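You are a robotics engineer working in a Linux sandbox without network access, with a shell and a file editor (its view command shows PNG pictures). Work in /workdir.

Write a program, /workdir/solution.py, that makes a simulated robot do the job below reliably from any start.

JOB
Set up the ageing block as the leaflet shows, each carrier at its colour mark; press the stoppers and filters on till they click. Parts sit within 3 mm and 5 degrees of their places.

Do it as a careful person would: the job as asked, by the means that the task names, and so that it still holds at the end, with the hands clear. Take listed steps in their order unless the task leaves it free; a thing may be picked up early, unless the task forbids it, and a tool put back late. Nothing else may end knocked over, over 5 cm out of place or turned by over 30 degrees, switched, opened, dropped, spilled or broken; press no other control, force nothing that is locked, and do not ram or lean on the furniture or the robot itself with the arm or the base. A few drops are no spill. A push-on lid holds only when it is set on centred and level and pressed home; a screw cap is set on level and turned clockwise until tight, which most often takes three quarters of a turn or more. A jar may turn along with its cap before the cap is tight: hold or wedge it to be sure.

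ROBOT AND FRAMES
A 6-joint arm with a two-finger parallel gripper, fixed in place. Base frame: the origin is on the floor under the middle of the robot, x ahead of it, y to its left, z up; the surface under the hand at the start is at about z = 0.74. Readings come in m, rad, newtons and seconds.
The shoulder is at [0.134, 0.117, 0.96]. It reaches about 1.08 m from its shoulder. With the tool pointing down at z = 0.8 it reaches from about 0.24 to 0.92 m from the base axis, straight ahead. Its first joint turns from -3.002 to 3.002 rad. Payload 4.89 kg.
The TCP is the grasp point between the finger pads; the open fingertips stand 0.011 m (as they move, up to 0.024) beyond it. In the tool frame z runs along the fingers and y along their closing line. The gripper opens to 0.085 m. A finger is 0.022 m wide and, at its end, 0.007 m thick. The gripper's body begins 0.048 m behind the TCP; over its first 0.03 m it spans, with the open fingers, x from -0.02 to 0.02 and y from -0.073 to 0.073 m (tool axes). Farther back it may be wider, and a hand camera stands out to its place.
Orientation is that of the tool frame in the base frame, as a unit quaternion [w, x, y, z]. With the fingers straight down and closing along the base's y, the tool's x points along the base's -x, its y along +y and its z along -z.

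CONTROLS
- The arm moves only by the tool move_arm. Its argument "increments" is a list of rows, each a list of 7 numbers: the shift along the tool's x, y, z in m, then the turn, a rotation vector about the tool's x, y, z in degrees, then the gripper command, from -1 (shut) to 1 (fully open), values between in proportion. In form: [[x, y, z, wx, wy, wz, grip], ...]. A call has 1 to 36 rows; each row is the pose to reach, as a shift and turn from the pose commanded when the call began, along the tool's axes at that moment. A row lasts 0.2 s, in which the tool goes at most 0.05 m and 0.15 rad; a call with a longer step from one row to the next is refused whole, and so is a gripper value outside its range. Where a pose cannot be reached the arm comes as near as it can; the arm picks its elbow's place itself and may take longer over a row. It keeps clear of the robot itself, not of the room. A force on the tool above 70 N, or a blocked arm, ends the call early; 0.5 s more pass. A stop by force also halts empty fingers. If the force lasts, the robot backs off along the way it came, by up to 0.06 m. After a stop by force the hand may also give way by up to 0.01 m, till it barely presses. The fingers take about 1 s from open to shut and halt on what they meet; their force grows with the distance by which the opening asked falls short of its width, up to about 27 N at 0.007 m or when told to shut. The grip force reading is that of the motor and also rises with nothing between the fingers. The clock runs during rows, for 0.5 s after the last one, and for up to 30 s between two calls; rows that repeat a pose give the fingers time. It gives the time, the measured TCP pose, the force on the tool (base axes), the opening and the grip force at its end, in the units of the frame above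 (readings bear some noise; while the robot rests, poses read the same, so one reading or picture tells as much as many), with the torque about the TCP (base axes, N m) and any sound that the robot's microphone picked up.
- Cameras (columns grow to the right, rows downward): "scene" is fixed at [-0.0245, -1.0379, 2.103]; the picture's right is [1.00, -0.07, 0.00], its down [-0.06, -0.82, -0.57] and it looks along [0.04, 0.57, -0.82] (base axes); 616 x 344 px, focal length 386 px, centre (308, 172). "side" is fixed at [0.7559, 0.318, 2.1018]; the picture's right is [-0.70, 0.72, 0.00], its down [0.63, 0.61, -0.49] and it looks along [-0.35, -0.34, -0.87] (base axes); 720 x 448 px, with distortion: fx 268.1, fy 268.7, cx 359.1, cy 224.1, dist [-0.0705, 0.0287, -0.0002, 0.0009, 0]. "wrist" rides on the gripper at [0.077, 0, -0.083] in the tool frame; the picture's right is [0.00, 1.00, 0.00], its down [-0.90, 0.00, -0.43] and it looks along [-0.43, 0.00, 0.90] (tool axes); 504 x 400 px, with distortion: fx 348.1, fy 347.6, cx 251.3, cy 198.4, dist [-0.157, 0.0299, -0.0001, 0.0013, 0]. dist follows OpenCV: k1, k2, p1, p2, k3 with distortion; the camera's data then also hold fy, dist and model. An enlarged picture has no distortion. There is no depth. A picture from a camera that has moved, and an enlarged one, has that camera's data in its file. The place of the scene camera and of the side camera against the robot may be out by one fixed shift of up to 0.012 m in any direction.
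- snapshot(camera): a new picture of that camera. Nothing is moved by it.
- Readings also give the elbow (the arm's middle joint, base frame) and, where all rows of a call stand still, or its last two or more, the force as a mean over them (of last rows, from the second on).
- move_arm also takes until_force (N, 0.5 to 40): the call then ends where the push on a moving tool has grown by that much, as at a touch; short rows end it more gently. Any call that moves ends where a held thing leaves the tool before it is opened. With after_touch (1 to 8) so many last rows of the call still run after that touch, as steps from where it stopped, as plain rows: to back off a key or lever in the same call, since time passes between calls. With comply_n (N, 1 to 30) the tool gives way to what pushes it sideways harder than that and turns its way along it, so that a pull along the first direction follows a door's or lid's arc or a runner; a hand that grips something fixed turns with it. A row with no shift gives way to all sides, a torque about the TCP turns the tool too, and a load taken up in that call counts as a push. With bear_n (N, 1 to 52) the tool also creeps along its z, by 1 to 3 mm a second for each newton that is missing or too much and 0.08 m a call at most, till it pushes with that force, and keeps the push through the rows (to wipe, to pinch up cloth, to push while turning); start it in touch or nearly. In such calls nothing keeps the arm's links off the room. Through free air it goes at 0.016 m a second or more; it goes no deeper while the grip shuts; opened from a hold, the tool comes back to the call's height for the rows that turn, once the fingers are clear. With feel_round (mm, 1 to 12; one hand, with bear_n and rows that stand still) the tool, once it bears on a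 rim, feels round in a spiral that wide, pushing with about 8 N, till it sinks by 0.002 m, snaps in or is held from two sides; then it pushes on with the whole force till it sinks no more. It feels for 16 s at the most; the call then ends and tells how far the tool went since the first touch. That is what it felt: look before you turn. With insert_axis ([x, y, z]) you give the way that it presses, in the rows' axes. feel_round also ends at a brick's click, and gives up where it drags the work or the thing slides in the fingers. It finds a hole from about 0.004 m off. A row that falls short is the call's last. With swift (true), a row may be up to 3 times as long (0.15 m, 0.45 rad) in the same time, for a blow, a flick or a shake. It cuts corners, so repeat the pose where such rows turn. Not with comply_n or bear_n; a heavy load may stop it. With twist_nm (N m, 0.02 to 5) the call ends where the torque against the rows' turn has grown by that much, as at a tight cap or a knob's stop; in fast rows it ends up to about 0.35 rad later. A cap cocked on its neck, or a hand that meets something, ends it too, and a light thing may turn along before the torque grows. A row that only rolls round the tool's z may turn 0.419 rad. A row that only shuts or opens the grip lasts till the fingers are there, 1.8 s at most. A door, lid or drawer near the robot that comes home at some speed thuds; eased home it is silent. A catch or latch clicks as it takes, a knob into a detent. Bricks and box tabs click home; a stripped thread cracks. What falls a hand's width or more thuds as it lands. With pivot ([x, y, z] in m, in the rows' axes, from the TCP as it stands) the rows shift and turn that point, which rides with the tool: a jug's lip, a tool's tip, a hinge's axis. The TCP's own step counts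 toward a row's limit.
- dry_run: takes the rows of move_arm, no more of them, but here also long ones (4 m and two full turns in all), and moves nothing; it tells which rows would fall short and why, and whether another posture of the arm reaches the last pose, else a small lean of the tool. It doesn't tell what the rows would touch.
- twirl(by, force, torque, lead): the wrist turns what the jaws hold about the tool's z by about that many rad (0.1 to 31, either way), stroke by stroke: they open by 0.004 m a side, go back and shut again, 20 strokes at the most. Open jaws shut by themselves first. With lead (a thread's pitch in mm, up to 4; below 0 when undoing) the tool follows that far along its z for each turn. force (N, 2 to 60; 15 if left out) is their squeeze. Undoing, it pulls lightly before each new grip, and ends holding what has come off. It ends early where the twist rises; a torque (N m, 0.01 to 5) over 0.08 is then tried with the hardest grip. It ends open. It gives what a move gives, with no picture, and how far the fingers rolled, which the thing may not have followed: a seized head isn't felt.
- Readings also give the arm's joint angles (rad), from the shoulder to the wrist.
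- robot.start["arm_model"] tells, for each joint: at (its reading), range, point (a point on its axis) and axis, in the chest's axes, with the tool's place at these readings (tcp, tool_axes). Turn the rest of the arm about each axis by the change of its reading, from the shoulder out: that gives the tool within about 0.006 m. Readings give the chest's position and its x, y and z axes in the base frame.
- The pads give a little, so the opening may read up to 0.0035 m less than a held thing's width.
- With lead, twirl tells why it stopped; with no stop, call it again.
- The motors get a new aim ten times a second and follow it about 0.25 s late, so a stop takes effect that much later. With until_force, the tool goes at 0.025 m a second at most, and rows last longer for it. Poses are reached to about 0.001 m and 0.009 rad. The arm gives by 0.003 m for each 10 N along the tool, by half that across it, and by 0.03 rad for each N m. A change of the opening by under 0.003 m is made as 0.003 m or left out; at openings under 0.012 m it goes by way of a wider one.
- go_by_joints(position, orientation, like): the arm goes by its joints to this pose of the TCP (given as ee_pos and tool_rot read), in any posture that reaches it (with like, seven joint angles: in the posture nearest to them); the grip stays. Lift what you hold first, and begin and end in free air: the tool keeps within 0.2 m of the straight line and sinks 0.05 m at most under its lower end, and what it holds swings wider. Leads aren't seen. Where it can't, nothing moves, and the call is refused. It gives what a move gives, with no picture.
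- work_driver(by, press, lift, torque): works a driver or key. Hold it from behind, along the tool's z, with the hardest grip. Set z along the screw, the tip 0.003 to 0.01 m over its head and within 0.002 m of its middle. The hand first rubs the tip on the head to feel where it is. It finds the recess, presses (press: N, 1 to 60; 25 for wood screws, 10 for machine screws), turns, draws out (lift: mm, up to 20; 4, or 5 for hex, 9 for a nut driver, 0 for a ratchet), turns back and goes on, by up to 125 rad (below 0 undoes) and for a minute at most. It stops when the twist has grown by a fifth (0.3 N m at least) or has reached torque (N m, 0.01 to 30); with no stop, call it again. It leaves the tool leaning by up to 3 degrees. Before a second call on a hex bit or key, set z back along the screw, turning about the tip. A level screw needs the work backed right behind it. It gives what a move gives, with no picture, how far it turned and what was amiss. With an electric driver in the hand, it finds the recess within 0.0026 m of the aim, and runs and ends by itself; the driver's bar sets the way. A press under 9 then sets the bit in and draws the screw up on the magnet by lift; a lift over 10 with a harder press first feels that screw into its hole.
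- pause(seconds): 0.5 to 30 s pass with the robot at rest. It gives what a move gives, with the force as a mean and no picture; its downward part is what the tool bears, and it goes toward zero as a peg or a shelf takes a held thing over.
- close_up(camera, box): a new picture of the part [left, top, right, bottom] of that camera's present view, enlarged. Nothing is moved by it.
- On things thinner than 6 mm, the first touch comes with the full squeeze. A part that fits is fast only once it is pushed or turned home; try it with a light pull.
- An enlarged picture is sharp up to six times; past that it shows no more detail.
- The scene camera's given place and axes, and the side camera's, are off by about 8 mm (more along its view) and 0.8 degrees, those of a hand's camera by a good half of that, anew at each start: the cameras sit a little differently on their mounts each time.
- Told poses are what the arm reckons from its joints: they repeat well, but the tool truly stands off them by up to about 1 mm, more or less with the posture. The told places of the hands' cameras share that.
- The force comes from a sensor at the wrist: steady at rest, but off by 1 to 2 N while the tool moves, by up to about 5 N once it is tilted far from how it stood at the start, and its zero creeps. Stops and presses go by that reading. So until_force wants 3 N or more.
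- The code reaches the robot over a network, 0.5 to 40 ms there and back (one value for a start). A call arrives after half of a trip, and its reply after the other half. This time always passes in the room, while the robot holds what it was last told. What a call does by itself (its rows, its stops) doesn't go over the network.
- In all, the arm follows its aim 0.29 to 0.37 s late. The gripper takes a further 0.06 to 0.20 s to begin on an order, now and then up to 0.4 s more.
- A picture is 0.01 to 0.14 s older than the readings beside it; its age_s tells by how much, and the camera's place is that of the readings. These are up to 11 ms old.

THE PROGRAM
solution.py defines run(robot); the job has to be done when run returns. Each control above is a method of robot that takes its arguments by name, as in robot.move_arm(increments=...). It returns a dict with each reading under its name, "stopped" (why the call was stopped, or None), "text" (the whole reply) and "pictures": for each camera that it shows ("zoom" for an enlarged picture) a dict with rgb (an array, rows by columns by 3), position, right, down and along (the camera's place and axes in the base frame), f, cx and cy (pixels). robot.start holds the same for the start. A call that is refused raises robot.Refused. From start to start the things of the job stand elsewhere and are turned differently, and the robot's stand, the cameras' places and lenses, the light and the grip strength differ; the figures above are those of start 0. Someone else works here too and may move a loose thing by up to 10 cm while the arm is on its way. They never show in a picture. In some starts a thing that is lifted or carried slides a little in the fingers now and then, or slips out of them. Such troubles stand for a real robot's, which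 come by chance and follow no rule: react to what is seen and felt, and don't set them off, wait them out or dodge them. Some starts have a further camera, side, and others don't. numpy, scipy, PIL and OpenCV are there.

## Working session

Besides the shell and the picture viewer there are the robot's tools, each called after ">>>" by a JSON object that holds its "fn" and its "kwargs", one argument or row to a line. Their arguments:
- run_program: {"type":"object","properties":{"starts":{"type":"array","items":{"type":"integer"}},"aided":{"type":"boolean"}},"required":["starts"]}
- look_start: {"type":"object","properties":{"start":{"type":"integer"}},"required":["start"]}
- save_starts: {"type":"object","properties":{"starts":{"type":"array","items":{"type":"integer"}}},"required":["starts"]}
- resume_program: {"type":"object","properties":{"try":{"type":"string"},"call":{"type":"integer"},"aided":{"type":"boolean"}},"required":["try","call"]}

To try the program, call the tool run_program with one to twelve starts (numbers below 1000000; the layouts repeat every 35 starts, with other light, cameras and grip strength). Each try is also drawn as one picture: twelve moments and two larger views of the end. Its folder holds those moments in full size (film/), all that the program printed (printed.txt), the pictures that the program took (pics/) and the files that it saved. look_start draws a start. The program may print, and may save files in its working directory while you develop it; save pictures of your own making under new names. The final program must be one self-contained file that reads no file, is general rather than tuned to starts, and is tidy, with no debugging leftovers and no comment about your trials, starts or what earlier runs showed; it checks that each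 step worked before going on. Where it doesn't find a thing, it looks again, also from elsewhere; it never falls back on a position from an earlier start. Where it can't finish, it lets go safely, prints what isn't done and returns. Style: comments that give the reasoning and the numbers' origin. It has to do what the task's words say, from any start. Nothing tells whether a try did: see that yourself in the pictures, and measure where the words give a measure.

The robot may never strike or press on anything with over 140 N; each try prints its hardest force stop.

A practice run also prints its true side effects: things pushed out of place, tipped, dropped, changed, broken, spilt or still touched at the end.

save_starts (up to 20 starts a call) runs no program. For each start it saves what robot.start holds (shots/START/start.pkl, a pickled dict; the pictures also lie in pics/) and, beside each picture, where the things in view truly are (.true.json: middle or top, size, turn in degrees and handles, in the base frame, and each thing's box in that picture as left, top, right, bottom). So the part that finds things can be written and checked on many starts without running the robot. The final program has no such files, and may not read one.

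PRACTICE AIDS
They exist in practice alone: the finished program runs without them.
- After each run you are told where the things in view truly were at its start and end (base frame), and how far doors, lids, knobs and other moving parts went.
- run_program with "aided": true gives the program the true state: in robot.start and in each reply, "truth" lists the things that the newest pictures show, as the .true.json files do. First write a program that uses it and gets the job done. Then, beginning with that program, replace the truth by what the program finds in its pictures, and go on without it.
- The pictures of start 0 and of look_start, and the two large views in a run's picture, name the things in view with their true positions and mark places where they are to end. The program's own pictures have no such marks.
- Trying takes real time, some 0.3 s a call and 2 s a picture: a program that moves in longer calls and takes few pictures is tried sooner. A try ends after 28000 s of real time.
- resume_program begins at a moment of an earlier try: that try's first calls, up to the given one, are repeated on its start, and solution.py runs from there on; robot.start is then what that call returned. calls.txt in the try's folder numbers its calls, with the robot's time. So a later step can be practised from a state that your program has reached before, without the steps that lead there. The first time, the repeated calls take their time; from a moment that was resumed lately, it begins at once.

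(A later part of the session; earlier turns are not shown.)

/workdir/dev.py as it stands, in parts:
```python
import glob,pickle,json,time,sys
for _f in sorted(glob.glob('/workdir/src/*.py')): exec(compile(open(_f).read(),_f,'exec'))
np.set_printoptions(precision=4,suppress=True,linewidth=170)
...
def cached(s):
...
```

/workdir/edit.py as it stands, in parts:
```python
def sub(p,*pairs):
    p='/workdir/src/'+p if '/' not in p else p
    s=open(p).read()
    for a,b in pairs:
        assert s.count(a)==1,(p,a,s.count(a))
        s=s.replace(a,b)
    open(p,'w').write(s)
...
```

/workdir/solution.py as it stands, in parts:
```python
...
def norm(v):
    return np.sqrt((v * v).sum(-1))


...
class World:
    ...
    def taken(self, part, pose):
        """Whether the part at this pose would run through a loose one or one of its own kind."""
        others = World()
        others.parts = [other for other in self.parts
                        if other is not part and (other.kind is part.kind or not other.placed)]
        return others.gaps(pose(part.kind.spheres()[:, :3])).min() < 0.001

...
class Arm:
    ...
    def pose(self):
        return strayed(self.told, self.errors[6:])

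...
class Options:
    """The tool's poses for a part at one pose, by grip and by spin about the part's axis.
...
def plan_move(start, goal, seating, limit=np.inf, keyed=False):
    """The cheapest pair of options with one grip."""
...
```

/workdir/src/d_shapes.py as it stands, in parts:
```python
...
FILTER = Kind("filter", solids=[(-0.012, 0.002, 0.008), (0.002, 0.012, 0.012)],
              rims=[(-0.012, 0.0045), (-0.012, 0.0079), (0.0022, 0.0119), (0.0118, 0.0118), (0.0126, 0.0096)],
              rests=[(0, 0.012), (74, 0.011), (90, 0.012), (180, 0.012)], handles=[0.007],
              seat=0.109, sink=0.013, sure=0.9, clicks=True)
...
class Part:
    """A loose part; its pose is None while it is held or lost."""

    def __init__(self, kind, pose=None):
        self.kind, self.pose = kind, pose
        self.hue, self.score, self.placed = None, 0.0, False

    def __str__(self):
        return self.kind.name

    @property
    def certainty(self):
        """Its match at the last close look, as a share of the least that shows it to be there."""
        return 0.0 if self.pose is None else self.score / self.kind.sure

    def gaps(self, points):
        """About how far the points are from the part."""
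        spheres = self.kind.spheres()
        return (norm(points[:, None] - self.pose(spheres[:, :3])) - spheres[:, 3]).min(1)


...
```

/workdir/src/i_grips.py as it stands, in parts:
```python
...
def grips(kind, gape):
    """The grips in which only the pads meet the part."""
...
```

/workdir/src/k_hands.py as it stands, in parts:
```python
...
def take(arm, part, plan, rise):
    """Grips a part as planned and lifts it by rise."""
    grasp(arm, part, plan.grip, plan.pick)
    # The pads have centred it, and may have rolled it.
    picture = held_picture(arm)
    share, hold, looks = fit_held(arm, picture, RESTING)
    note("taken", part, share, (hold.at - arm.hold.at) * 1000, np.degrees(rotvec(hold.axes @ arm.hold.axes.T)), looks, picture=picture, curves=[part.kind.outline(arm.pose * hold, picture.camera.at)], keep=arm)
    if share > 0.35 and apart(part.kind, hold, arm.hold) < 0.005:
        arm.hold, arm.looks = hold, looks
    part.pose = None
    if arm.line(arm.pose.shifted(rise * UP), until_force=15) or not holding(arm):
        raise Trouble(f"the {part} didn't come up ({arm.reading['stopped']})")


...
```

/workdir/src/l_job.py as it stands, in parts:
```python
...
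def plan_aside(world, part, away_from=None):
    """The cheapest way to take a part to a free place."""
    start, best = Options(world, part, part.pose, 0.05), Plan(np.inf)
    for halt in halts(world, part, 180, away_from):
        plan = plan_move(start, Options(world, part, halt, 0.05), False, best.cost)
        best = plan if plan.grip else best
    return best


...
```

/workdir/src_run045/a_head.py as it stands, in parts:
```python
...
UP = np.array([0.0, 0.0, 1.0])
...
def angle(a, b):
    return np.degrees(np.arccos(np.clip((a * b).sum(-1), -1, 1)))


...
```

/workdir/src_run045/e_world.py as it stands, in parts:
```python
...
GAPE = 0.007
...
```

```bash
cd /workdir; cat > /tmp/e.py <<'E'
import sys; sys.path.insert(0,'/workdir')
from edit import *
sub('d_shapes.py',("rests=[(0, 0.012), (74, 0.011), (90, 0.012), (180, 0.012)], handles=[0.007],","rests=[(0, 0.012), (74, 0.011), (90, 0.012), (180, 0.012)], handles=[0.007, -0.005],"))
E
python /tmp/e.py
(time python flipsim.py f 180 5 21 0 1 2 3 4 6 7 8) > /tmp/a.txt 2>&1 & (time python flipsim.py f 90 5 21 0 1 2 3 4 6 7 8; python flipsim.py f 74 5 21 0 1 2;  python flipsim.py f 0 5 21 0 1 2) > /tmp/b.txt 2>&1; wait; cat /tmp/a.txt /tmp/b.txt
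python - <<'E'
from dev import *
for g in grips(FILTER,GAPE):
    if abs(g.width-0.016)<1e-4: print(round(float(angle(g.hold.axis,-UP))), g.hold.at*1000, round(g.cost,2), round(g.seating_cost,2), end=' | ')
E
```

```text
5 ['74:9.2(w16,45>61)', '0:2.8(w24,44>30)']
21 ['90:10.7(w16,30>60)', '0:4.4(w24,52>37)']
0 ['74:9.1(w16,45>61)', '0:2.8(w24,51>22)']
1 ['74:8.6(w16,45>61)', '0:2.5(w24,52>23)']
2 ['90:9.5(w16,38>52)', '0:4.0(w24,52>38)']
3 ['90:9.5(w16,30>60)', '0:4.5(w24,45>45)']
4 ['90:9.4(w16,38>52)', '0:4.5(w24,52>37)']
6 ['90:9.4(w16,45>45)', '0:4.1(w24,52>38)']
7 ['90:9.7(w16,38>53)', '0:4.5(w24,45>45)']
8 ['90:9.4(w16,38>52)', '0:4.5(w24,60>30)']

real	0m50.313s
user	0m49.568s
sys	0m0.132s
5 ['74:6.6(w24,7>9)', '0:2.6(w24,51>22)']
21 ['0:7.6(w16,31>60)']
0 ['0:5.2(w24,37>52)']
1 ['74:6.8(w16,0>16)', '0:2.5(w24,52>23)']
2 ['74:6.9(w24,0>16)', '0:2.6(w24,52>23)']
3 ['0:6.6(w24,31>60)', '0:0.0(w24,0>0)']
4 ['0:5.0(w24,38>52)']
6 ['0:5.4(w24,45>45)']
7 ['74:6.8(w24,0>16)', '0:2.9(w24,52>23)']
8 ['74:6.6(w24,0>16)', '0:2.8(w24,52>22)']

real	0m36.138s
user	0m35.810s
sys	0m0.204s
5 ['0:4.4(w24,22>52)']
21 ['0:5.8(w24,20>60)', '0:0.0(w24,0>0)']
0 ['0:3.6(w24,37>37)']
1 ['74:6.6(w16,9>9)', '0:2.5(w24,52>23)']
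2 ['74:6.6(w24,1>1)', '0:2.6(w24,52>23)']
5 ['0:0.0(w24,0>0)']
21 ['0:0.5(w24,0>0)']
0 ['0:0.0(w24,0>0)']
1 ['0:0.1(w24,0>0)']
2 ['0:0.0(w24,0>0)']
150 [-10.5      0.      27.5877] 1.52 15.58 | 150 [-10.5      0.      25.0877] 0.92 14.98 | 150 [-10.5      0.      22.5877] 0.92 14.98 | 150 [-6.5     0.     27.5877] 1.12 15.18 | 150 [-6.5     0.     25.0877] 0.52 14.58 | 150 [-2.5     0.     27.5877] 0.72 14.78 | 150 [ 1.5     0.     27.5877] 1.12 15.18 | 150 [ 1.5     0.     25.0877] 0.52 14.58 | 150 [ 5.5     0.     25.0877] 1.72 15.78 | 142 [-11.0438   0.      27.2243] 1.52 14.21 | 142 [-11.0438   0.      24.7243] 0.92 13.61 | 142 [-11.0438   0.      22.2243] 0.92 13.61 | 142 [-7.0438  0.     27.2243] 1.12 13.81 | 142 [-7.0438  0.     24.7243] 0.52 13.21 | 142 [-3.0438  0.     27.2243] 0.72 13.41 | 142 [ 0.9562  0.     27.2243] 1.12 13.81 | 135 [-11.5355   0.      26.7931] 1.52 12.91 | 135 [-11.5355   0.      24.2931] 0.92 12.31 | 135 [-11.5355   0.      21.7931] 0.92 12.31 | 135 [-7.5355  0.     26.7931] 1.12 12.51 | 135 [-7.5355  0.     24.2931] 0.52 11.91 | 135 [ 0.4645  0.     26.7931] 1.12 12.51 | 128 [-11.9668   0.      26.3013] 1.65 11.81 | 128 [-11.9668   0.      23.8013] 0.92 11.08 | 128 [-11.9668   0.      21.3013] 0.92 11.08 | 128 [-11.9668   0.      18.3013] 0.92 11.08 | 128 [-7.9668  0.     26.3013] 1.25 11.41 | 128 [-7.9668  0.     23.8013] 0.52 10.68 | 120 [-12.3301   0.      25.7575] 1.94 10.94 | 120 [-12.3301   0.      23.2575] 1.12 10.12 | 120 [-12.3301   0.      20.7575] 1.12 10.12 | 120 [-12.3301   0.      17.7575] 1.12 10.12 | 120 [-12.3301   0.      13.7575] 1.12 10.12 | 120 [-8.3301  0.     25.7575] 1.54 10.54 | 120 [-8.3301  0.     23.2575] 0.52 9.52 | 112 [-12.6194   0.      25.1709] 2.16 10.07 | 112 [-12.6194   0.      22.6709] 1.12 9.03 | 112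 [-12.6194   0.      20.1709] 1.12 9.03 | 112 [-12.6194   0.      17.1709] 1.12 9.03 | 112 [-12.6194   0.      13.1709] 1.12 9.03 | 112 [-8.6194  0.     25.1709] 1.66 9.57 | 112 [-8.6194  0.     22.6709] 0.52 8.43 | 105 [-12.8296   0.      24.5516] 2.47 9.36 | 105 [-12.8296   0.      22.0516] 1.12 8.01 | 105 [-12.8296   0.      19.5516] 1.12 8.01 | 105 [-12.8296   0.      16.5516] 1.12 8.01 | 105 [-12.8296   0.      12.5516] 1.12 8.01 | 105 [-8.8296  0.     24.5516] 2.07 8.96 | 105 [-8.8296  0.     22.0516] 0.52 7.41 | 98 [-12.9572   0.      23.9102] 2.79 8.74 | 98 [-12.9572   0.      21.4102] 1.12 7.06 | 98 [-12.9572   0.      18.9102] 1.12 7.06 | 98 [-12.9572   0.      15.9102] 1.12 7.06 | 98 [-12.9572   0.      11.9102] 1.12 7.06 | 98 [-8.9572  0.     23.9102] 2.45 8.4 | 98 [-8.9572  0.     21.4102] 0.52 6.46 | 98 [-8.9572  0.     18.9102] 0.52 6.46 | 98 [-8.9572  0.     11.9102] 0.52 6.46 | 90 [-13.       0.      23.2575] 3.32 8.38 | 90 [-13.       0.      20.7575] 1.32 6.38 | 90 [-13.       0.      18.2575] 1.32 6.38 | 90 [-13.       0.      15.2575] 1.32 6.38 | 90 [-13.       0.      11.2575] 1.32 6.38 | 90 [-9.      0.     23.2575] 2.52 7.58 | 90 [-9.      0.     20.7575] 0.52 5.58 | 90 [-9.      0.     18.2575] 0.52 5.58 | 90 [-9.      0.     15.2575] 0.52 5.58 | 90 [-9.      0.     11.2575] 0.52 5.58 | 82 [-12.9572   0.      22.6049] 3.45 7.7 | 82 [-12.9572   0.      20.1049] 1.12 5.37 | 82 [-12.9572   0.      17.6049] 1.12 5.37 | 82 [-12.9572   0.      14.6049] 1.12 5.37 | 82 [-12.9572   0.      10.6049] 1.12 5.37 | 82 [-8.9572  0.     22.6049] 2.59 6.84 | 82 [-8.9572  0.     20.1049] 0.52 4.77 | 82 [-8.9572  0.     14.6049] 0.52 4.77 | 75 [-12.8296   0.      19.4634] 1.27 4.78 | 75 [-12.8296   0.      16.9634] 1.12 4.64 | 75 [-12.8296   0.      13.9634] 1.12 4.64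 | 75 [-12.8296   0.       9.9634] 1.12 4.64 | 68 [-12.6194   0.      18.8441] 1.58 4.42 | 68 [-12.6194   0.      16.3441] 1.12 3.97 | 68 [-12.6194   0.      13.3441] 1.12 3.97 | 68 [-12.6194   0.       9.3441] 1.12 3.97 | 60 [-12.3301   0.      18.2575] 1.94 4.19 | 60 [-12.3301   0.      15.7575] 1.12 3.37 | 60 [-12.3301   0.      12.7575] 1.12 3.37 | 60 [-12.3301   0.       8.7575] 1.12 3.37 | 52 [-11.9668   0.      17.7137] 1.93 3.66 | 52 [-11.9668   0.      15.2137] 0.92 2.64 | 52 [-11.9668   0.       8.2137] 0.92 2.64 | 52 [11.9668  0.     17.7137] 1.93 7.41 | 52 [11.9668  0.     15.2137] 0.92 6.39 | 52 [11.9668  0.      8.2137] 0.92 6.39 | 60 [12.3301  0.     18.2575] 1.94 8.7 | 60 [12.3301  0.     15.7575] 1.12 7.87 | 60 [12.3301  0.     12.7575] 1.12 7.87 | 60 [12.3301  0.      8.7575] 1.12 7.87 | 68 [12.6194  0.     18.8441] 1.58 9.67 | 68 [12.6194  0.     16.3441] 1.12 9.22 | 68 [12.6194  0.     13.3441] 1.12 9.22 | 68 [12.6194  0.      9.3441] 1.12 9.22 | 75 [12.8296  0.     19.4634] 1.27 10.78 | 75 [12.8296  0.     16.9634] 1.12 10.64 | 75 [12.8296  0.     13.9634] 1.12 10.64 | 75 [12.8296  0.      9.9634] 1.12 10.64 | 82 [ 8.9572  0.     22.6049] 2.59 13.59 | 82 [ 8.9572  0.     20.1049] 0.52 11.52 | 82 [ 8.9572  0.     14.6049] 0.52 11.52 | 82 [12.9572  0.     22.6049] 3.45 14.45 | 82 [12.9572  0.     20.1049] 1.12 12.12 | 82 [12.9572  0.     17.6049] 1.12 12.12 | 82 [12.9572  0.     14.6049] 1.12 12.12 | 82 [12.9572  0.     10.6049] 1.12 12.12 | 90 [ 9.      0.     23.2575] 2.52 15.08 | 90 [ 9.      0.     20.7575] 0.52 13.08 | 90 [ 9.      0.     18.2575] 0.52 13.08 | 90 [ 9.      0.     15.2575] 0.52 13.08 | 90 [ 9.      0.     11.2575] 0.52 13.08 | 90 [13.      0.     23.2575] 3.32 15.88 | 90 [13.      0.     20.7575] 1.32 13.88 | 90 [13.      0.     18.2575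] 1.32 13.88 | 90 [13.      0.     15.2575] 1.32 13.88 | 90 [13.      0.     11.2575] 1.32 13.88 | 98 [ 8.9572  0.     23.9102] 2.45 16.65 | 98 [ 8.9572  0.     21.4102] 0.52 14.71 | 98 [ 8.9572  0.     18.9102] 0.52 14.71 | 98 [ 8.9572  0.     11.9102] 0.52 14.71 | 98 [12.9572  0.     23.9102] 2.79 16.99 | 98 [12.9572  0.     21.4102] 1.12 15.31 | 98 [12.9572  0.     18.9102] 1.12 15.31 | 98 [12.9572  0.     15.9102] 1.12 15.31 | 98 [12.9572  0.     11.9102] 1.12 15.31 | 105 [ 8.8296  0.     24.5516] 2.07 17.96 | 105 [ 8.8296  0.     22.0516] 0.52 16.41 | 105 [12.8296  0.     24.5516] 2.47 18.36 | 105 [12.8296  0.     22.0516] 1.12 17.01 | 105 [12.8296  0.     19.5516] 1.12 17.01 | 105 [12.8296  0.     16.5516] 1.12 17.01 | 105 [12.8296  0.     12.5516] 1.12 17.01 | 112 [ 8.6194  0.     25.1709] 1.66 19.32 | 112 [ 8.6194  0.     22.6709] 0.52 18.18 | 112 [12.6194  0.     25.1709] 2.16 19.82 | 112 [12.6194  0.     22.6709] 1.12 18.78 | 112 [12.6194  0.     20.1709] 1.12 18.78 | 112 [12.6194  0.     17.1709] 1.12 18.78 | 112 [12.6194  0.     13.1709] 1.12 18.78 | 120 [ 8.3301  0.     25.7575] 1.54 21.04 | 120 [ 8.3301  0.     23.2575] 0.52 20.02 | 120 [12.3301  0.     25.7575] 1.94 21.44 | 120 [12.3301  0.     23.2575] 1.12 20.62 | 120 [12.3301  0.     20.7575] 1.12 20.62 | 120 [12.3301  0.     17.7575] 1.12 20.62 | 120 [12.3301  0.     13.7575] 1.12 20.62 | 128 [ 7.9668  0.     26.3013] 1.25 22.66 | 128 [ 7.9668  0.     23.8013] 0.52 21.93 | 128 [11.9668  0.     26.3013] 1.65 23.06 | 128 [11.9668  0.     23.8013] 0.92 22.33 | 128 [11.9668  0.     21.3013] 0.92 22.33 | 128 [11.9668  0.     18.3013] 0.92 22.33 | 135 [-0.4645  0.     26.7931] 1.12 24.51 | 135 [ 7.5355  0.     26.7931] 1.12 24.51 | 135 [ 7.5355  0.     24.2931] 0.52 23.91 | 135 [11.5355  0.     26.7931] 1.52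 24.91 | 135 [11.5355  0.     24.2931] 0.92 24.31 | 135 [11.5355  0.     21.7931] 0.92 24.31 | 142 [-0.9562  0.     27.2243] 1.12 26.56 | 142 [ 3.0438  0.     27.2243] 0.72 26.16 | 142 [ 7.0438  0.     27.2243] 1.12 26.56 | 142 [ 7.0438  0.     24.7243] 0.52 25.96 | 142 [11.0438  0.     27.2243] 1.52 26.96 | 142 [11.0438  0.     24.7243] 0.92 26.36 | 142 [11.0438  0.     22.2243] 0.92 26.36 | 150 [-5.5     0.     25.0877] 1.72 29.28 | 150 [-1.5     0.     27.5877] 1.12 28.68 | 150 [-1.5     0.     25.0877] 0.52 28.08 | 150 [ 2.5     0.     27.5877] 0.72 28.28 | 150 [ 6.5     0.     27.5877] 1.12 28.68 | 150 [ 6.5     0.     25.0877] 0.52 28.08 | 150 [10.5     0.     27.5877] 1.52 29.08 | 150 [10.5     0.     25.0877] 0.92 28.48 | 150 [10.5     0.     22.5877] 0.92 28.48 | 
```

```bash
cd /workdir; cat > /tmp/e.py <<'E'
import sys; sys.path.insert(0,'/workdir')
from edit import *
sub('d_shapes.py',('''    """A loose part; its pose is None while it is held or lost."""
''','''    """A loose part; its pose is None while it is held or lost. past: the poses from which it was taken."""
'''),("        self.hue, self.score, self.placed = None, 0.0, False\n","        self.hue, self.score, self.placed, self.past = None, 0.0, False, []\n"))
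sub('l_job.py',('''    """The cheapest way to take a part to a free place."""
''','''    """The cheapest way to take a part to a free place; to lie as it has lain before would gain nothing."""
'''),('''        plan = plan_move(start, Options(world, part, halt, 0.05), False, best.cost)
        best = plan if plan.grip else best
''','''        if all(norm(halt.at - pose.at) > 0.05 or angle(halt.axis, pose.axis) > 30 for pose in (part.pose, *part.past)):
            plan = plan_move(start, Options(world, part, halt, 0.05), False, best.cost)
            best = plan if plan.grip else best
'''))
sub('k_hands.py',('''        arm.hold, arm.looks = hold, looks
    part.pose = None
''','''        arm.hold, arm.looks = hold, looks
    part.past.append(part.pose)
    part.pose = None
'''))
E
python /tmp/e.py; ./build.sh drv/log.py; awk 'length>120' solution.py | grep -v "note(" | head; python summ.py 046 | grep -v doubtful | cut -c1-200 | tail -60; grep -h hues runs/046_*/log.txt
```

```text
        pickle.dump(dict(rgb=picture.rgb, f=picture.f, centre=picture.centre, cam=(picture.camera.at, picture.camera.axes), open=np.packbits(picture.open),
                         tool=(keep.pose.at, keep.pose.axes), hold=(keep.hold.at, keep.hold.axes), opening=keep.opening, width=keep.grip.width, kind=keep.held.kind.name), open(f"n{_N[0] + 1:03d}.pkl", "wb"))
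        T = [t for t in _R[0].robot.snapshot(camera="wrist")["truth"] if t["name"] == "specimen carrier" and norm(np.array(t["centre"]) - truth.at) < 0.02]
        a += ("TRUE", [round((t["yaw"] - np.degrees(np.arctan2(truth.axes[1, 0], truth.axes[0, 0])) + 90) % 180 - 90, 1) for t in T])
                if np.abs(u).max() < 3000: cv2.circle(im, (int(u[0] * 8), int(u[1] * 8)), 8, (0, 0, 255), -1, cv2.LINE_AA, 3)
    print(f"{_R[0].reading['time']:.0f}", *[f"{v:.4g}" if isinstance(v, (float, np.floating)) else v for v in a], tag, file=_LOG, flush=True)
  1370 plan filter 6.204 False 16.72 29.71 30 
  1396 set down filter [-0.091 -0.336 1.067] stopped in row 5: the force on the tool changed by as much as was asked; the commanded pose now lies on the
  1417 plan filter 6.196 False 16.72 29.55 30 
  1444 set down filter [ 0.31 -0.036 0.768] stopped in row 6: the force on the tool changed by as much as was asked; the commanded pose now lies on the 
  1465 plan filter 5.988 False 16.72 29.75 30 
  1491 set down filter [0.008 0.064 1.567] stopped in row 6: the force on the tool changed by as much as was asked; the commanded pose now lies on the r
  1512 plan filter 5.992 False 16.72 29.69 30 
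  1539 set down filter [-0.389 -0.237 1.268] stopped in row 6: the force on the tool changed by as much as was asked; the commanded pose now lies on the
  1560 plan filter 6.055 False 16.72 29.71 30 
  1587 set down filter [0.208 0.264 0.767] stopped in row 6: the force on the tool changed by as much as was asked; the commanded pose now lies on the r
  1616 plan filter 6.196 False 16.72 29.69 30 
  1642 set down filter [-0.193 0.366 0.667] stopped in row 6: the force on the tool changed by as much as was asked; the commanded pose now lies on the 
  1663 plan filter 6.122 False 16.72 29.78 30 
  1690 set down filter [-0.293 0.166 0.767] stopped in row 6: the force on the tool changed by as much as was asked; the commanded pose now lies on the 
  1711 plan filter 6.065 False 16.72 29.74 30 
  1737 set down filter [-0.691 0.164 1.667] stopped in row 5: the force on the tool changed by as much as was asked; the commanded pose now lies on the 
  1758 plan filter 6.069 False 16.72 29.63 30 
  1785 set down filter [ 0.108 -0.035 1.167] stopped in row 6: the force on the tool changed by as much as was asked; the commanded pose now lies on the
  1806 plan filter 6.1 False 16.72 29.74 30 
  1832 set down filter [ 0.008 -0.735 1.367] stopped in row 6: the force on the tool changed by as much as was asked; the commanded pose now lies on the
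  1853 plan filter 6.049 False 16.72 29.81 30 
  1879 set down filter [ 0.107 -0.035 1.267] stopped in row 5: the force on the tool changed by as much as was asked; the commanded pose now lies on the
  1901 plan filter 5.955 False 16.72 29.57 30 
  1927 set down filter [ 0.209 -0.336 0.768] stopped in row 6: the force on the tool changed by as much as was asked; the commanded pose now lies on the
  1948 plan filter 6.143 False 16.72 29.63 30 
  1974 set down filter [-0.09 -0.136 1.167] stopped in row 6: the force on the tool changed by as much as was asked; the commanded pose now lies on the 
  1994 plan filter 6.176 False 16.72 29.55 30 
  2021 set down filter [-0.193 0.066 0.967] stopped in row 6: the force on the tool changed by as much as was asked; the commanded pose now lies on the 
  2042 plan filter 6.014 False 16.72 29.76 30 
  2068 set down filter [ 0.108 -0.135 0.967] stopped in row 5: the force on the tool changed by as much as was asked; the commanded pose now lies on the
  2089 plan filter 6.215 False 16.72 29.79 30 
  2115 set down filter [-0.092 0.065 0.467] stopped in row 7: the force on the tool changed by as much as was asked; the commanded pose now lies on the 
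  2136 plan filter 6.155 False 16.72 29.74 30 
  2162 set down filter [-0.095 0.166 1.366] stopped in row 6: the force on the tool changed by as much as was asked; the commanded pose now lies on the 
  twists -0.2 0.2 0.3 -0.4 0.5 0.1 -0.2 0.6 real 1554 MB [332.0]
== runs/046_start2125
  315 set down carrier [0.427 0.422 0.536] stopped in row 7: the force on the tool changed by as much as was asked; the commanded pose now lies on the r
  335 plan thermometer 8.6 False inf 38.37 17.44 
  362 set down thermometer [ 0.137 -0.07 0.546] stopped in row 6: the force on the tool changed by as much as was asked; the commanded pose now lies on 
  411 held thermometer 0.9398 [-0.175 -2.213 0.15 ] [ 0.438 -0.35 -0.104] first 0.9398 other 0.9429 [n007] 
  689 held carrier 0.8039 [ 0.501 -0.488 1.554] [ 0.23 0.163 -0.83 ] first 0.8039 other 0.8234 [n033] 
  745 TROUBLE the carrier didn't come up (stopped in row 2: the held thing left the tool) 
  827 held carrier 0.8287 [ 0.488 0.329 -1.665] [ 0.042 0.343 -0.255] first 0.8287 other 0.8103 [n041] 
  966 held stopper 0.8448 [ 2.133 0.166 -1.874] [ 0.045 2.418 -0.058] first 0.8333 other 0.8448 [n056] 
  1001 inspect stopper 0.7734 [0.874 0.142 0.756] 70.21 0.0001652 
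  1001 plan stopper 6.138 False 5.062 21.11 20 
  1015 taken stopper 0.373 [-0.124 -0.44 -0.029] [-0.008 -0.004 -0.059] [0.012 0.022] [n060] 
  1029 set down stopper [-0.166 -0.371 0.399] stopped in row 6: the force on the tool changed by as much as was asked; the commanded pose now lies on th
  1071 held stopper 0.8239 [ 1.251 -0.035 3.989] [-0.036 -1.096 -0.008] first 0.8239 other 0.8824 [n063] 
  twists 0.3 0.5 0.6 0.7 0.7 0.9 1.0 0.7 0.2 real 1053 MB [342.0]
== runs/046_start2132
  336 plan thermometer 5.121 True 2.392 29.95 52.5 
  410 TROUBLE the tube didn't come up (stopped in row 2: the held thing left the tool) 
  672 held carrier 0.8451 [-0.323 0.634 -2.723] [ 0.389 -0.137 1.145] first 0.8451 other 0.8451 [n025] 
  700 sits carrier [0.691 0.627] [-1.935 -1.872 -0.028] 0.1377 [n027] 
  731 held carrier 0.7484 [-0.738 1.211 -1.302] [ 0.112 -0.333 0.86 ] first 0.7484 other 0.7373 [n031] 
  789 held carrier 0.7967 [-1.005 -0.4 -3.578] [ 0.219 -0.579 -9.102] first 0.7967 other 0.8067 [n037] 
  808 push 10 3.322 [-1.3 -0.2 1.4] 0.0081 False 
  921 held stopper 0.7837 [-1.301 0.129 1.085] [-0.06 -1.82 -0.097] first 0.7511 other 0.7837 [n052] 
  twists 0.3 0.3 0.0 -0.2 0.2 0.0 -0.1 0.2 0.0 real 1168 MB [348.0]
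301 hues [-0.9    1.    -0.722] 
301 hues [ 0.282 -0.672  0.998] 
301 hues [ 0.999 -0.884  0.314] 
312 hues [-0.885  1.    -0.722] 
312 hues [ 0.261 -0.677  0.998] 
312 hues [ 0.999 -0.867  0.277] 
315 hues [-0.888  1.    -0.723] 
315 hues [ 0.277 -0.681  0.999] 
315 hues [ 0.999 -0.873  0.285] 
312 hues [-0.887  1.    -0.72 ] 
312 hues [ 0.259 -0.666  0.998] 
312 hues [ 0.999 -0.874  0.279] 
329 hues [-0.89  1.   -0.72] 
329 hues [ 0.273 -0.681  0.998] 
329 hues [ 0.999 -0.875  0.295] 
310 hues [-0.891  1.    -0.721] 
310 hues [ 0.287 -0.686  0.999] 
310 hues [ 0.999 -0.878  0.296] 
278 hues [-0.894  1.    -0.717] 
278 hues [ 0.284 -0.677  0.999] 
278 hues [ 0.999 -0.877  0.287] 
325 hues [-0.887  1.    -0.596] 
325 hues [ 0.251 -0.667  0.995] 
325 hues [ 0.999 -0.873  0.123] 
```

```bash
cd /workdir; python - <<'E'
from dev import *
for s in range(35):
    w,_=cached(s)
    print(s,[(p.kind.name[:4],int(round(float(angle(p.pose.axis,UP))))) for p in w.parts if angle(p.pose.axis,UP)>5])
E
```

```text
0 [('ther', 76), ('tube', 91)]
1 [('ther', 81)]
2 [('ther', 80)]
3 [('ther', 82), ('tube', 91), ('tube', 57)]
4 [('ther', 79)]
5 [('filt', 179), ('ther', 80)]
6 [('ther', 81)]
7 [('filt', 74), ('ther', 86), ('tube', 91), ('tube', 91)]
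8 [('filt', 74), ('ther', 80), ('stop', 90)]
9 [('ther', 81)]
10 [('ther', 81), ('stop', 70)]
11 [('ther', 80)]
12 [('ther', 80)]
13 [('ther', 75)]
14 [('ther', 81), ('tube', 91)]
15 [('ther', 81)]
16 [('ther', 81), ('stop', 17), ('tube', 90)]
17 [('ther', 80)]
18 [('ther', 81), ('stop', 70)]
19 [('ther', 80), ('tube', 90)]
20 [('ther', 76)]
21 [('ther', 81), ('filt', 180)]
22 [('ther', 82)]
23 [('ther', 81)]
24 [('ther', 79)]
25 [('ther', 81), ('stop', 70)]
26 [('ther', 74)]
27 [('ther', 82)]
28 [('ther', 80)]
29 [('ther', 87)]
30 [('ther', 75), ('tube', 91)]
31 [('ther', 80)]
32 [('ther', 81)]
33 [('ther', 80)]
34 [('ther', 87), ('filt', 75), ('filt', 93)]
```

>>> {"fn": "run_program", "kwargs": {
  "starts": [3155,3171,3157,3158,3184,3190,3206]
}}

```text
start 3155: the program ran to its end; ended at 1162 s after 563 calls; force stops 0; side effects: none; picture: runs/047_start3155/film.png
truly, at the start (base frame, m): ageing block middle [0.669, -0.058, 0.768], turned -91.0 degrees; ageing tube middle [0.715, 0.281, 0.803], turned 124.0 degrees; specimen carrier middle [0.739, -0.312, 0.823], turned -82.0 degrees; ageing tube middle [0.843, 0.155, 0.795], turned 80.0 degrees; specimen carrier middle [0.749, -0.381, 0.823], turned -82.0 degrees; ageing tube middle [0.806, 0.025, 0.795], turned 2.0 degrees; specimen carrier middle [0.729, -0.243, 0.823], turned -82.0 degrees; dial thermometer middle [0.903, -0.384, 0.749], turned 2.0 degrees; bored stopper middle [0.593, 0.14, 0.754], turned 151.0 degrees; air filter middle [0.833, -0.359, 0.752], turned -18.0 degrees; bored stopper middle [0.714, 0.207, 0.762], turned -172.0 degrees; air filter middle [0.577, -0.472, 0.752], turned -147.0 degrees; bored stopper middle [0.609, 0.251, 0.754], turned -163.0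 degrees; air filter middle [0.85, -0.306, 0.752], turned -153.0 degrees; tube board middle [0.72, 0.212, 0.759], turned -90.0 degrees; carrier board middle [0.699, -0.348, 0.759], turned -82.0 degrees
truly, at the end (base frame, m): ageing block middle [0.669, -0.058, 0.768], turned -91.0 degrees; ageing tube middle [0.668, -0.096, 0.807], turned 90.0 degrees; specimen carrier middle [0.672, 0.023, 0.831], turned -91.0 degrees; ageing tube middle [0.671, -0.036, 0.807], turned 62.0 degrees; specimen carrier middle [0.671, -0.035, 0.831], turned -91.0 degrees; ageing tube middle [0.672, 0.024, 0.807], turned -2.0 degrees; specimen carrier middle [0.668, -0.096, 0.831], turned -91.0 degrees; dial thermometer middle [0.667, -0.149, 0.796], turned 5.0 degrees; bored stopper middle [0.672, 0.024, 0.862], turned 142.0 degrees; air filter middle [0.671, -0.035, 0.906], turned 3.0 degrees; bored stopper middle [0.671, -0.036, 0.862], turned 164.0 degrees; air filter middle [0.668, -0.096, 0.906], turned -125.0 degrees; bored stopper middle [0.668, -0.096, 0.862], turned 165.0 degrees; air filter middle [0.672, 0.023, 0.906], turned -132.0 degrees; tube board middle [0.72, 0.212, 0.759], turned -90.0 degrees; carrier board middle [0.699, -0.348, 0.759], turned -82.0 degrees
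truly, parts that move: brown kit box right lid wing turns from 90 (shut) to 0 (open) degrees: 0 at the start, 0 to 0 on the way, 0 at the end; brown kit box lid turns from 90 (shut) to 0 (open) degrees: 0 at the start, 0 to 0 on the way, 0 at the end; brown kit box lid flap turns from 90 (shut) to 0 (open) degrees: 0 at the start, 0 to 0 on the way, 0 at the end
All is set up.

start 3171: the program ran to its end; ended at 1158 s after 557 calls; force stops 0; side effects: none; picture: runs/047_start3171/film.png
truly, at the start (base frame, m): ageing block middle [0.827, 0.003, 0.768], turned -94.0 degrees; ageing tube middle [0.769, 0.264, 0.803], turned 154.0 degrees; specimen carrier middle [0.815, -0.267, 0.823], turned -90.0 degrees; ageing tube middle [0.694, 0.029, 0.795], turned -138.0 degrees; specimen carrier middle [0.815, -0.337, 0.823], turned -90.0 degrees; ageing tube middle [0.643, 0.094, 0.795], turned -152.0 degrees; specimen carrier middle [0.815, -0.197, 0.823], turned -90.0 degrees; dial thermometer middle [0.645, -0.256, 0.749], turned 170.0 degrees; bored stopper middle [0.647, 0.179, 0.754], turned -70.0 degrees; air filter middle [0.759, -0.423, 0.76], turned -9.0 degrees; bored stopper middle [0.642, 0.26, 0.754], turned 168.0 degrees; air filter middle [0.894, -0.298, 0.752], turned 146.0 degrees; bored stopper middle [0.713, 0.095, 0.754], turned 159.0 degrees; air filter middle [0.867, -0.244, 0.752], turned 163.0 degrees; tube board middle [0.77, 0.262, 0.759], turned -90.0 degrees
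truly, at the end (base frame, m): ageing block middle [0.827, 0.003, 0.768], turned -94.0 degrees; ageing tube middle [0.83, 0.025, 0.807], turned 135.0 degrees; specimen carrier middle [0.834, 0.085, 0.831], turned -93.0 degrees; ageing tube middle [0.833, 0.086, 0.807], turned -136.0 degrees; specimen carrier middle [0.83, 0.025, 0.831], turned -94.0 degrees; ageing tube middle [0.825, -0.034, 0.807], turned -157.0 degrees; specimen carrier middle [0.826, -0.034, 0.831], turned -94.0 degrees; dial thermometer middle [0.822, -0.087, 0.796], turned 62.0 degrees; bored stopper middle [0.833, 0.086, 0.862], turned -71.0 degrees; air filter middle [0.834, 0.085, 0.906], turned 25.0 degrees; bored stopper middle [0.825, -0.034, 0.862], turned 147.0 degrees; air filter middle [0.826, -0.035, 0.906], turned -94.0 degrees; bored stopper middle [0.83, 0.025, 0.862], turned 154.0 degrees; air filter middle [0.83, 0.025, 0.906], turned -179.0 degrees; tube board middle [0.77, 0.262, 0.759], turned -90.0 degrees
truly, parts that move: brown kit box right lid wing turns from 90 (shut) to 0 (open) degrees: 0 at the start, 0 to 0 on the way, 0 at the end; brown kit box right back ear turns from 90 (shut) to 0 (open) degrees: 0 at the start, 0 to 0 on the way, 0 at the end; brown kit box lid flap turns from 90 (shut) to 0 (open) degrees: 0 at the start, 0 to 0 on the way, 0 at the end
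All is set up.

start 3157: the program ran to its end; ended at 1175 s after 574 calls; force stops 0; side effects: none; picture: runs/047_start3157/film.png
truly, at the start (base frame, m): ageing block middle [0.689, -0.261, 0.768], turned -179.0 degrees; ageing tube middle [0.818, 0.043, 0.756], turned 106.0 degrees; specimen carrier middle [0.721, -0.479, 0.823], turned -90.0 degrees; ageing tube middle [0.892, 0.003, 0.755], turned 94.0 degrees; specimen carrier middle [0.721, -0.549, 0.823], turned -90.0 degrees; ageing tube middle [0.649, -0.018, 0.803], turned -166.0 degrees; specimen carrier middle [0.721, -0.409, 0.823], turned -90.0 degrees; dial thermometer middle [0.567, -0.414, 0.753], turned -118.0 degrees; bored stopper middle [0.644, 0.053, 0.762], turned 95.0 degrees; air filter middle [0.8, -0.397, 0.752], turned -139.0 degrees; bored stopper middle [0.653, -0.144, 0.754], turned -71.0 degrees; air filter middle [0.512, -0.456, 0.751], turned 134.0 degrees; bored stopper middle [0.555, -0.135, 0.754], turned -104.0 degrees; air filter middle [0.592, -0.633, 0.76], turned 40.0 degrees; carrier board middle [0.676, -0.509, 0.759], turned -90.0 degrees; blue plug middle [0.606, -0.701, 0.746], turned 1.0 degrees
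truly, at the end (base frame, m): ageing block middle [0.689, -0.261, 0.768], turned -179.0 degrees; ageing tube middle [0.712, -0.261, 0.807], turned -165.0 degrees; specimen carrier middle [0.771, -0.259, 0.831], turned -179.0 degrees; ageing tube middle [0.652, -0.261, 0.807], turned 115.0 degrees; specimen carrier middle [0.712, -0.261, 0.831], turned -179.0 degrees; ageing tube middle [0.771, -0.259, 0.807], turned 179.0 degrees; specimen carrier middle [0.653, -0.261, 0.831], turned -179.0 degrees; dial thermometer middle [0.598, -0.262, 0.796], turned 53.0 degrees; bored stopper middle [0.652, -0.261, 0.862], turned 67.0 degrees; air filter middle [0.771, -0.259, 0.906], turned -130.0 degrees; bored stopper middle [0.712, -0.261, 0.862], turned -77.0 degrees; air filter middle [0.652, -0.261, 0.906], turned 145.0 degrees; bored stopper middle [0.771, -0.259, 0.862], turned -96.0 degrees; air filter middle [0.711, -0.261, 0.906], turned 63.0 degrees; carrier board middle [0.676, -0.509, 0.759], turned -90.0 degrees; blue plug middle [0.606, -0.701, 0.746], turned 1.0 degrees
truly, parts that move: brown kit box lid flap turns from 90 (shut) to 0 (open) degrees: 0 at the start, 0 to 0 on the way, 0 at the end
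All is set up.

start 3158: the program ran to its end; ended at 1052 s after 530 calls; force stops 0; side effects: none; picture: runs/047_start3158/film.png
truly, at the start (base frame, m): ageing block middle [0.442, -0.53, 0.768], turned -140.0 degrees; ageing tube middle [0.609, -0.43, 0.795], turned 116.0 degrees; specimen carrier middle [0.246, -0.694, 0.823], turned -135.0 degrees; ageing tube middle [0.535, -0.314, 0.803], turned 66.0 degrees; specimen carrier middle [0.197, -0.744, 0.823], turned -135.0 degrees; ageing tube middle [0.478, -0.203, 0.795], turned 6.0 degrees; specimen carrier middle [0.296, -0.645, 0.823], turned -135.0 degrees; dial thermometer middle [0.301, -0.76, 0.749], turned -7.0 degrees; bored stopper middle [0.601, -0.217, 0.762], turned 140.0 degrees; air filter middle [0.322, -0.851, 0.752], turned -129.0 degrees; bored stopper middle [0.451, -0.337, 0.757], turned -65.0 degrees; air filter middle [0.074, -0.765, 0.751], turned -26.0 degrees; bored stopper middle [0.275, -0.516, 0.754], turned -65.0 degrees; air filter middle [0.369, -0.708, 0.752], turned 95.0 degrees; carrier board middle [0.193, -0.684, 0.759], turned -135.0 degrees
truly, at the end (base frame, m): ageing block middle [0.442, -0.53, 0.768], turned -140.0 degrees; ageing tube middle [0.414, -0.554, 0.807], turned 91.0 degrees; specimen carrier middle [0.505, -0.478, 0.831], turned -140.0 degrees; ageing tube middle [0.505, -0.478, 0.807], turned 49.0 degrees; specimen carrier middle [0.459, -0.517, 0.831], turned -139.0 degrees; ageing tube middle [0.459, -0.517, 0.807], turned -14.0 degrees; specimen carrier middle [0.413, -0.555, 0.831], turned -141.0 degrees; dial thermometer middle [0.374, -0.589, 0.796], turned 7.0 degrees; bored stopper middle [0.505, -0.478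, 0.862], turned 113.0 degrees; air filter middle [0.505, -0.478, 0.906], turned -103.0 degrees; bored stopper middle [0.414, -0.554, 0.862], turned 8.0 degrees; air filter middle [0.413, -0.555, 0.906], turned -76.0 degrees; bored stopper middle [0.459, -0.517, 0.862], turned -52.0 degrees; air filter middle [0.459, -0.517, 0.906], turned 105.0 degrees; carrier board middle [0.193, -0.684, 0.759], turned -135.0 degrees
truly, parts that move: brown kit box lid turns from 90 (shut) to 0 (open) degrees: 0 at the start, 0 to 0 on the way, 0 at the end; brown kit box lid flap turns from 90 (shut) to 0 (open) degrees: 0 at the start, 0 to 0 on the way, 0 at the end; brown kit box right lid wing turns from 90 (shut) to 0 (open) degrees: 0 at the start, 0 to 0 on the way, 0 at the end
All is set up.

start 3184: the program ran to its end; ended at 1143 s after 568 calls; force stops 0; side effects: none; picture: runs/047_start3184/film.png
truly, at the start (base frame, m): ageing block middle [0.805, -0.148, 0.768], turned -99.0 degrees; ageing tube middle [0.593, 0.005, 0.795], turned 140.0 degrees; specimen carrier middle [0.749, -0.421, 0.823], turned -89.0 degrees; ageing tube middle [0.688, 0.127, 0.803], turned 129.0 degrees; specimen carrier middle [0.75, -0.491, 0.823], turned -89.0 degrees; ageing tube middle [0.641, -0.234, 0.795], turned -165.0 degrees; specimen carrier middle [0.748, -0.351, 0.823], turned -89.0 degrees; dial thermometer middle [0.634, -0.588, 0.752], turned -137.0 degrees; bored stopper middle [0.682, 0.048, 0.762], turned 7.0 degrees; air filter middle [0.577, -0.426, 0.751], turned 24.0 degrees; bored stopper middle [0.852, 0.072, 0.754], turned 46.0 degrees; air filter middle [0.833, -0.565, 0.752], turned -95.0 degrees; bored stopper middle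 [0.642, -0.155, 0.754], turned 11.0 degrees; air filter middle [0.843, -0.412, 0.752], turned -156.0 degrees
truly, at the end (base frame, m): ageing block middle [0.805, -0.148, 0.768], turned -99.0 degrees; ageing tube middle [0.809, -0.126, 0.807], turned 146.0 degrees; specimen carrier middle [0.819, -0.067, 0.831], turned -100.0 degrees; ageing tube middle [0.819, -0.067, 0.807], turned 112.0 degrees; specimen carrier middle [0.81, -0.126, 0.831], turned -99.0 degrees; ageing tube middle [0.8, -0.186, 0.807], turned -155.0 degrees; specimen carrier middle [0.8, -0.186, 0.831], turned -99.0 degrees; dial thermometer middle [0.79, -0.237, 0.795], turned -119.0 degrees; bored stopper middle [0.809, -0.126, 0.862], turned -9.0 degrees; air filter middle [0.81, -0.126, 0.906], turned 173.0 degrees; bored stopper middle [0.8, -0.186, 0.862], turned 35.0 degrees; air filter middle [0.8, -0.186, 0.906], turned -86.0 degrees; bored stopper middle [0.819, -0.067, 0.862], turned 18.0 degrees; air filter middle [0.819, -0.067, 0.906], turned -135.0 degrees
truly, parts that move: brown kit box lid turns from 90 (shut) to 0 (open) degrees: 0 at the start, 0 to 0 on the way, 0 at the end; brown kit box right lid wing turns from 90 (shut) to 0 (open) degrees: 0 at the start, 0 to 0 on the way, 0 at the end; brown kit box lid flap turns from 90 (shut) to 0 (open) degrees: 0 at the start, 0 to 0 on the way, 0 at the end
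All is set up.

start 3190: the program ran to its end; ended at 1159 s after 571 calls; force stops 0; side effects: none; picture: runs/047_start3190/film.png
truly, at the start (base frame, m): ageing block middle [0.669, -0.058, 0.768], turned -91.0 degrees; ageing tube middle [0.715, 0.281, 0.803], turned 124.0 degrees; specimen carrier middle [0.739, -0.312, 0.823], turned -82.0 degrees; ageing tube middle [0.843, 0.155, 0.795], turned 80.0 degrees; specimen carrier middle [0.749, -0.381, 0.823], turned -82.0 degrees; ageing tube middle [0.806, 0.025, 0.795], turned 2.0 degrees; specimen carrier middle [0.729, -0.243, 0.823], turned -82.0 degrees; dial thermometer middle [0.903, -0.384, 0.749], turned 2.0 degrees; bored stopper middle [0.593, 0.14, 0.754], turned 151.0 degrees; air filter middle [0.833, -0.359, 0.752], turned -18.0 degrees; bored stopper middle [0.714, 0.207, 0.762], turned -172.0 degrees; air filter middle [0.577, -0.472, 0.752], turned -147.0 degrees; bored stopper middle [0.609, 0.251, 0.754], turned -163.0 degrees; air filter middle [0.85, -0.306, 0.752], turned -153.0 degrees; carrier board middle [0.699, -0.348, 0.759], turned -82.0 degrees; blue plug middle [0.656, -0.551, 0.746], turned 1.0 degrees
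truly, at the end (base frame, m): ageing block middle [0.669, -0.058, 0.768], turned -91.0 degrees; ageing tube middle [0.669, -0.096, 0.807], turned 77.0 degrees; specimen carrier middle [0.671, 0.023, 0.831], turned -92.0 degrees; ageing tube middle [0.671, -0.037, 0.807], turned 62.0 degrees; specimen carrier middle [0.671, -0.037, 0.831], turned -92.0 degrees; ageing tube middle [0.671, 0.023, 0.807], turned -3.0 degrees; specimen carrier middle [0.669, -0.096, 0.831], turned -91.0 degrees; dial thermometer middle [0.668, -0.147, 0.796], turned -24.0 degrees; bored stopper middle [0.671, 0.023, 0.862], turned 148.0 degrees; air filter middle [0.671, -0.037, 0.906], turned 3.0 degrees; bored stopper middle [0.671, -0.037, 0.862], turned 164.0 degrees; air filter middle [0.669, -0.096, 0.906], turned 61.0 degrees; bored stopper middle [0.669, -0.096, 0.862], turned 166.0 degrees; air filter middle [0.671, 0.023, 0.906], turned -131.0 degrees; carrier board middle [0.699, -0.348, 0.759], turned -82.0 degrees; blue plug middle [0.656, -0.551, 0.746], turned 1.0 degrees
truly, parts that move: brown kit box right lid wing turns from 90 (shut) to 0 (open) degrees: 0 at the start, 0 to 0 on the way, 0 at the end; brown kit box lid turns from 90 (shut) to 0 (open) degrees: 0 at the start, 0 to 0 on the way, 0 at the end; brown kit box lid flap turns from 90 (shut) to 0 (open) degrees: 0 at the start, 0 to 0 on the way, 0 at the end
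All is set up.

start 3206: the program ran to its end; ended at 1146 s after 563 calls; force stops 0; side effects: none; picture: runs/047_start3206/film.png
truly, at the start (base frame, m): ageing block middle [0.827, 0.003, 0.768], turned -94.0 degrees; ageing tube middle [0.769, 0.264, 0.803], turned 154.0 degrees; specimen carrier middle [0.815, -0.267, 0.823], turned -90.0 degrees; ageing tube middle [0.694, 0.029, 0.795], turned -138.0 degrees; specimen carrier middle [0.815, -0.337, 0.823], turned -90.0 degrees; ageing tube middle [0.643, 0.094, 0.795], turned -152.0 degrees; specimen carrier middle [0.815, -0.197, 0.823], turned -90.0 degrees; dial thermometer middle [0.645, -0.256, 0.749], turned 170.0 degrees; bored stopper middle [0.647, 0.179, 0.754], turned -70.0 degrees; air filter middle [0.759, -0.423, 0.76], turned -9.0 degrees; bored stopper middle [0.642, 0.26, 0.754], turned 168.0 degrees; air filter middle [0.894, -0.298, 0.752], turned 146.0 degrees; bored stopper middle [0.713, 0.095, 0.754], turned 159.0 degrees; air filter middle [0.867, -0.244, 0.752], turned 163.0 degrees; tube board middle [0.77, 0.262, 0.759], turned -90.0 degrees; brown kit box right lid wing middle [0.682, 0.527, 0.741], turned to 0.0 degrees (shut 90.0, open 0.0)
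truly, at the end (base frame, m): ageing block middle [0.827, 0.003, 0.768], turned -94.0 degrees; ageing tube middle [0.829, 0.025, 0.807], turned 133.0 degrees; specimen carrier middle [0.834, 0.085, 0.831], turned -94.0 degrees; ageing tube middle [0.834, 0.085, 0.807], turned -137.0 degrees; specimen carrier middle [0.828, 0.024, 0.831], turned -94.0 degrees; ageing tube middle [0.825, -0.034, 0.807], turned -153.0 degrees; specimen carrier middle [0.825, -0.033, 0.831], turned -94.0 degrees; dial thermometer middle [0.821, -0.086, 0.796], turned 62.0 degrees; bored stopper middle [0.834, 0.085, 0.862], turned -71.0 degrees; air filter middle [0.834, 0.085, 0.906], turned 23.0 degrees; bored stopper middle [0.829, 0.025, 0.862], turned 177.0 degrees; air filter middle [0.825, -0.034, 0.906], turned 167.0 degrees; bored stopper middle [0.825, -0.034, 0.862], turned 146.0 degrees; air filter middle [0.828, 0.024, 0.906], turned -179.0 degrees; tube board middle [0.77, 0.262, 0.759], turned -90.0 degrees; brown kit box right lid wing middle [0.682, 0.527, 0.741], turned to 0.0 degrees (shut 90.0, open 0.0)
truly, parts that move: brown kit box right lid wing turns from 90 (shut) to 0 (open) degrees: 0 at the start, 0 to 0 on the way, 0 at the end; brown kit box lid turns from 90 (shut) to 0 (open) degrees: 0 at the start, 0 to 0 on the way, 0 at the end; brown kit box right back ear turns from 90 (shut) to 0 (open) degrees: 0 at the start, 0 to 0 on the way, 0 at the end; brown kit box lid flap turns from 90 (shut) to 0 (open) degrees: 0 at the start, 0 to 0 on the way, 0 at the end
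All is set up.
```

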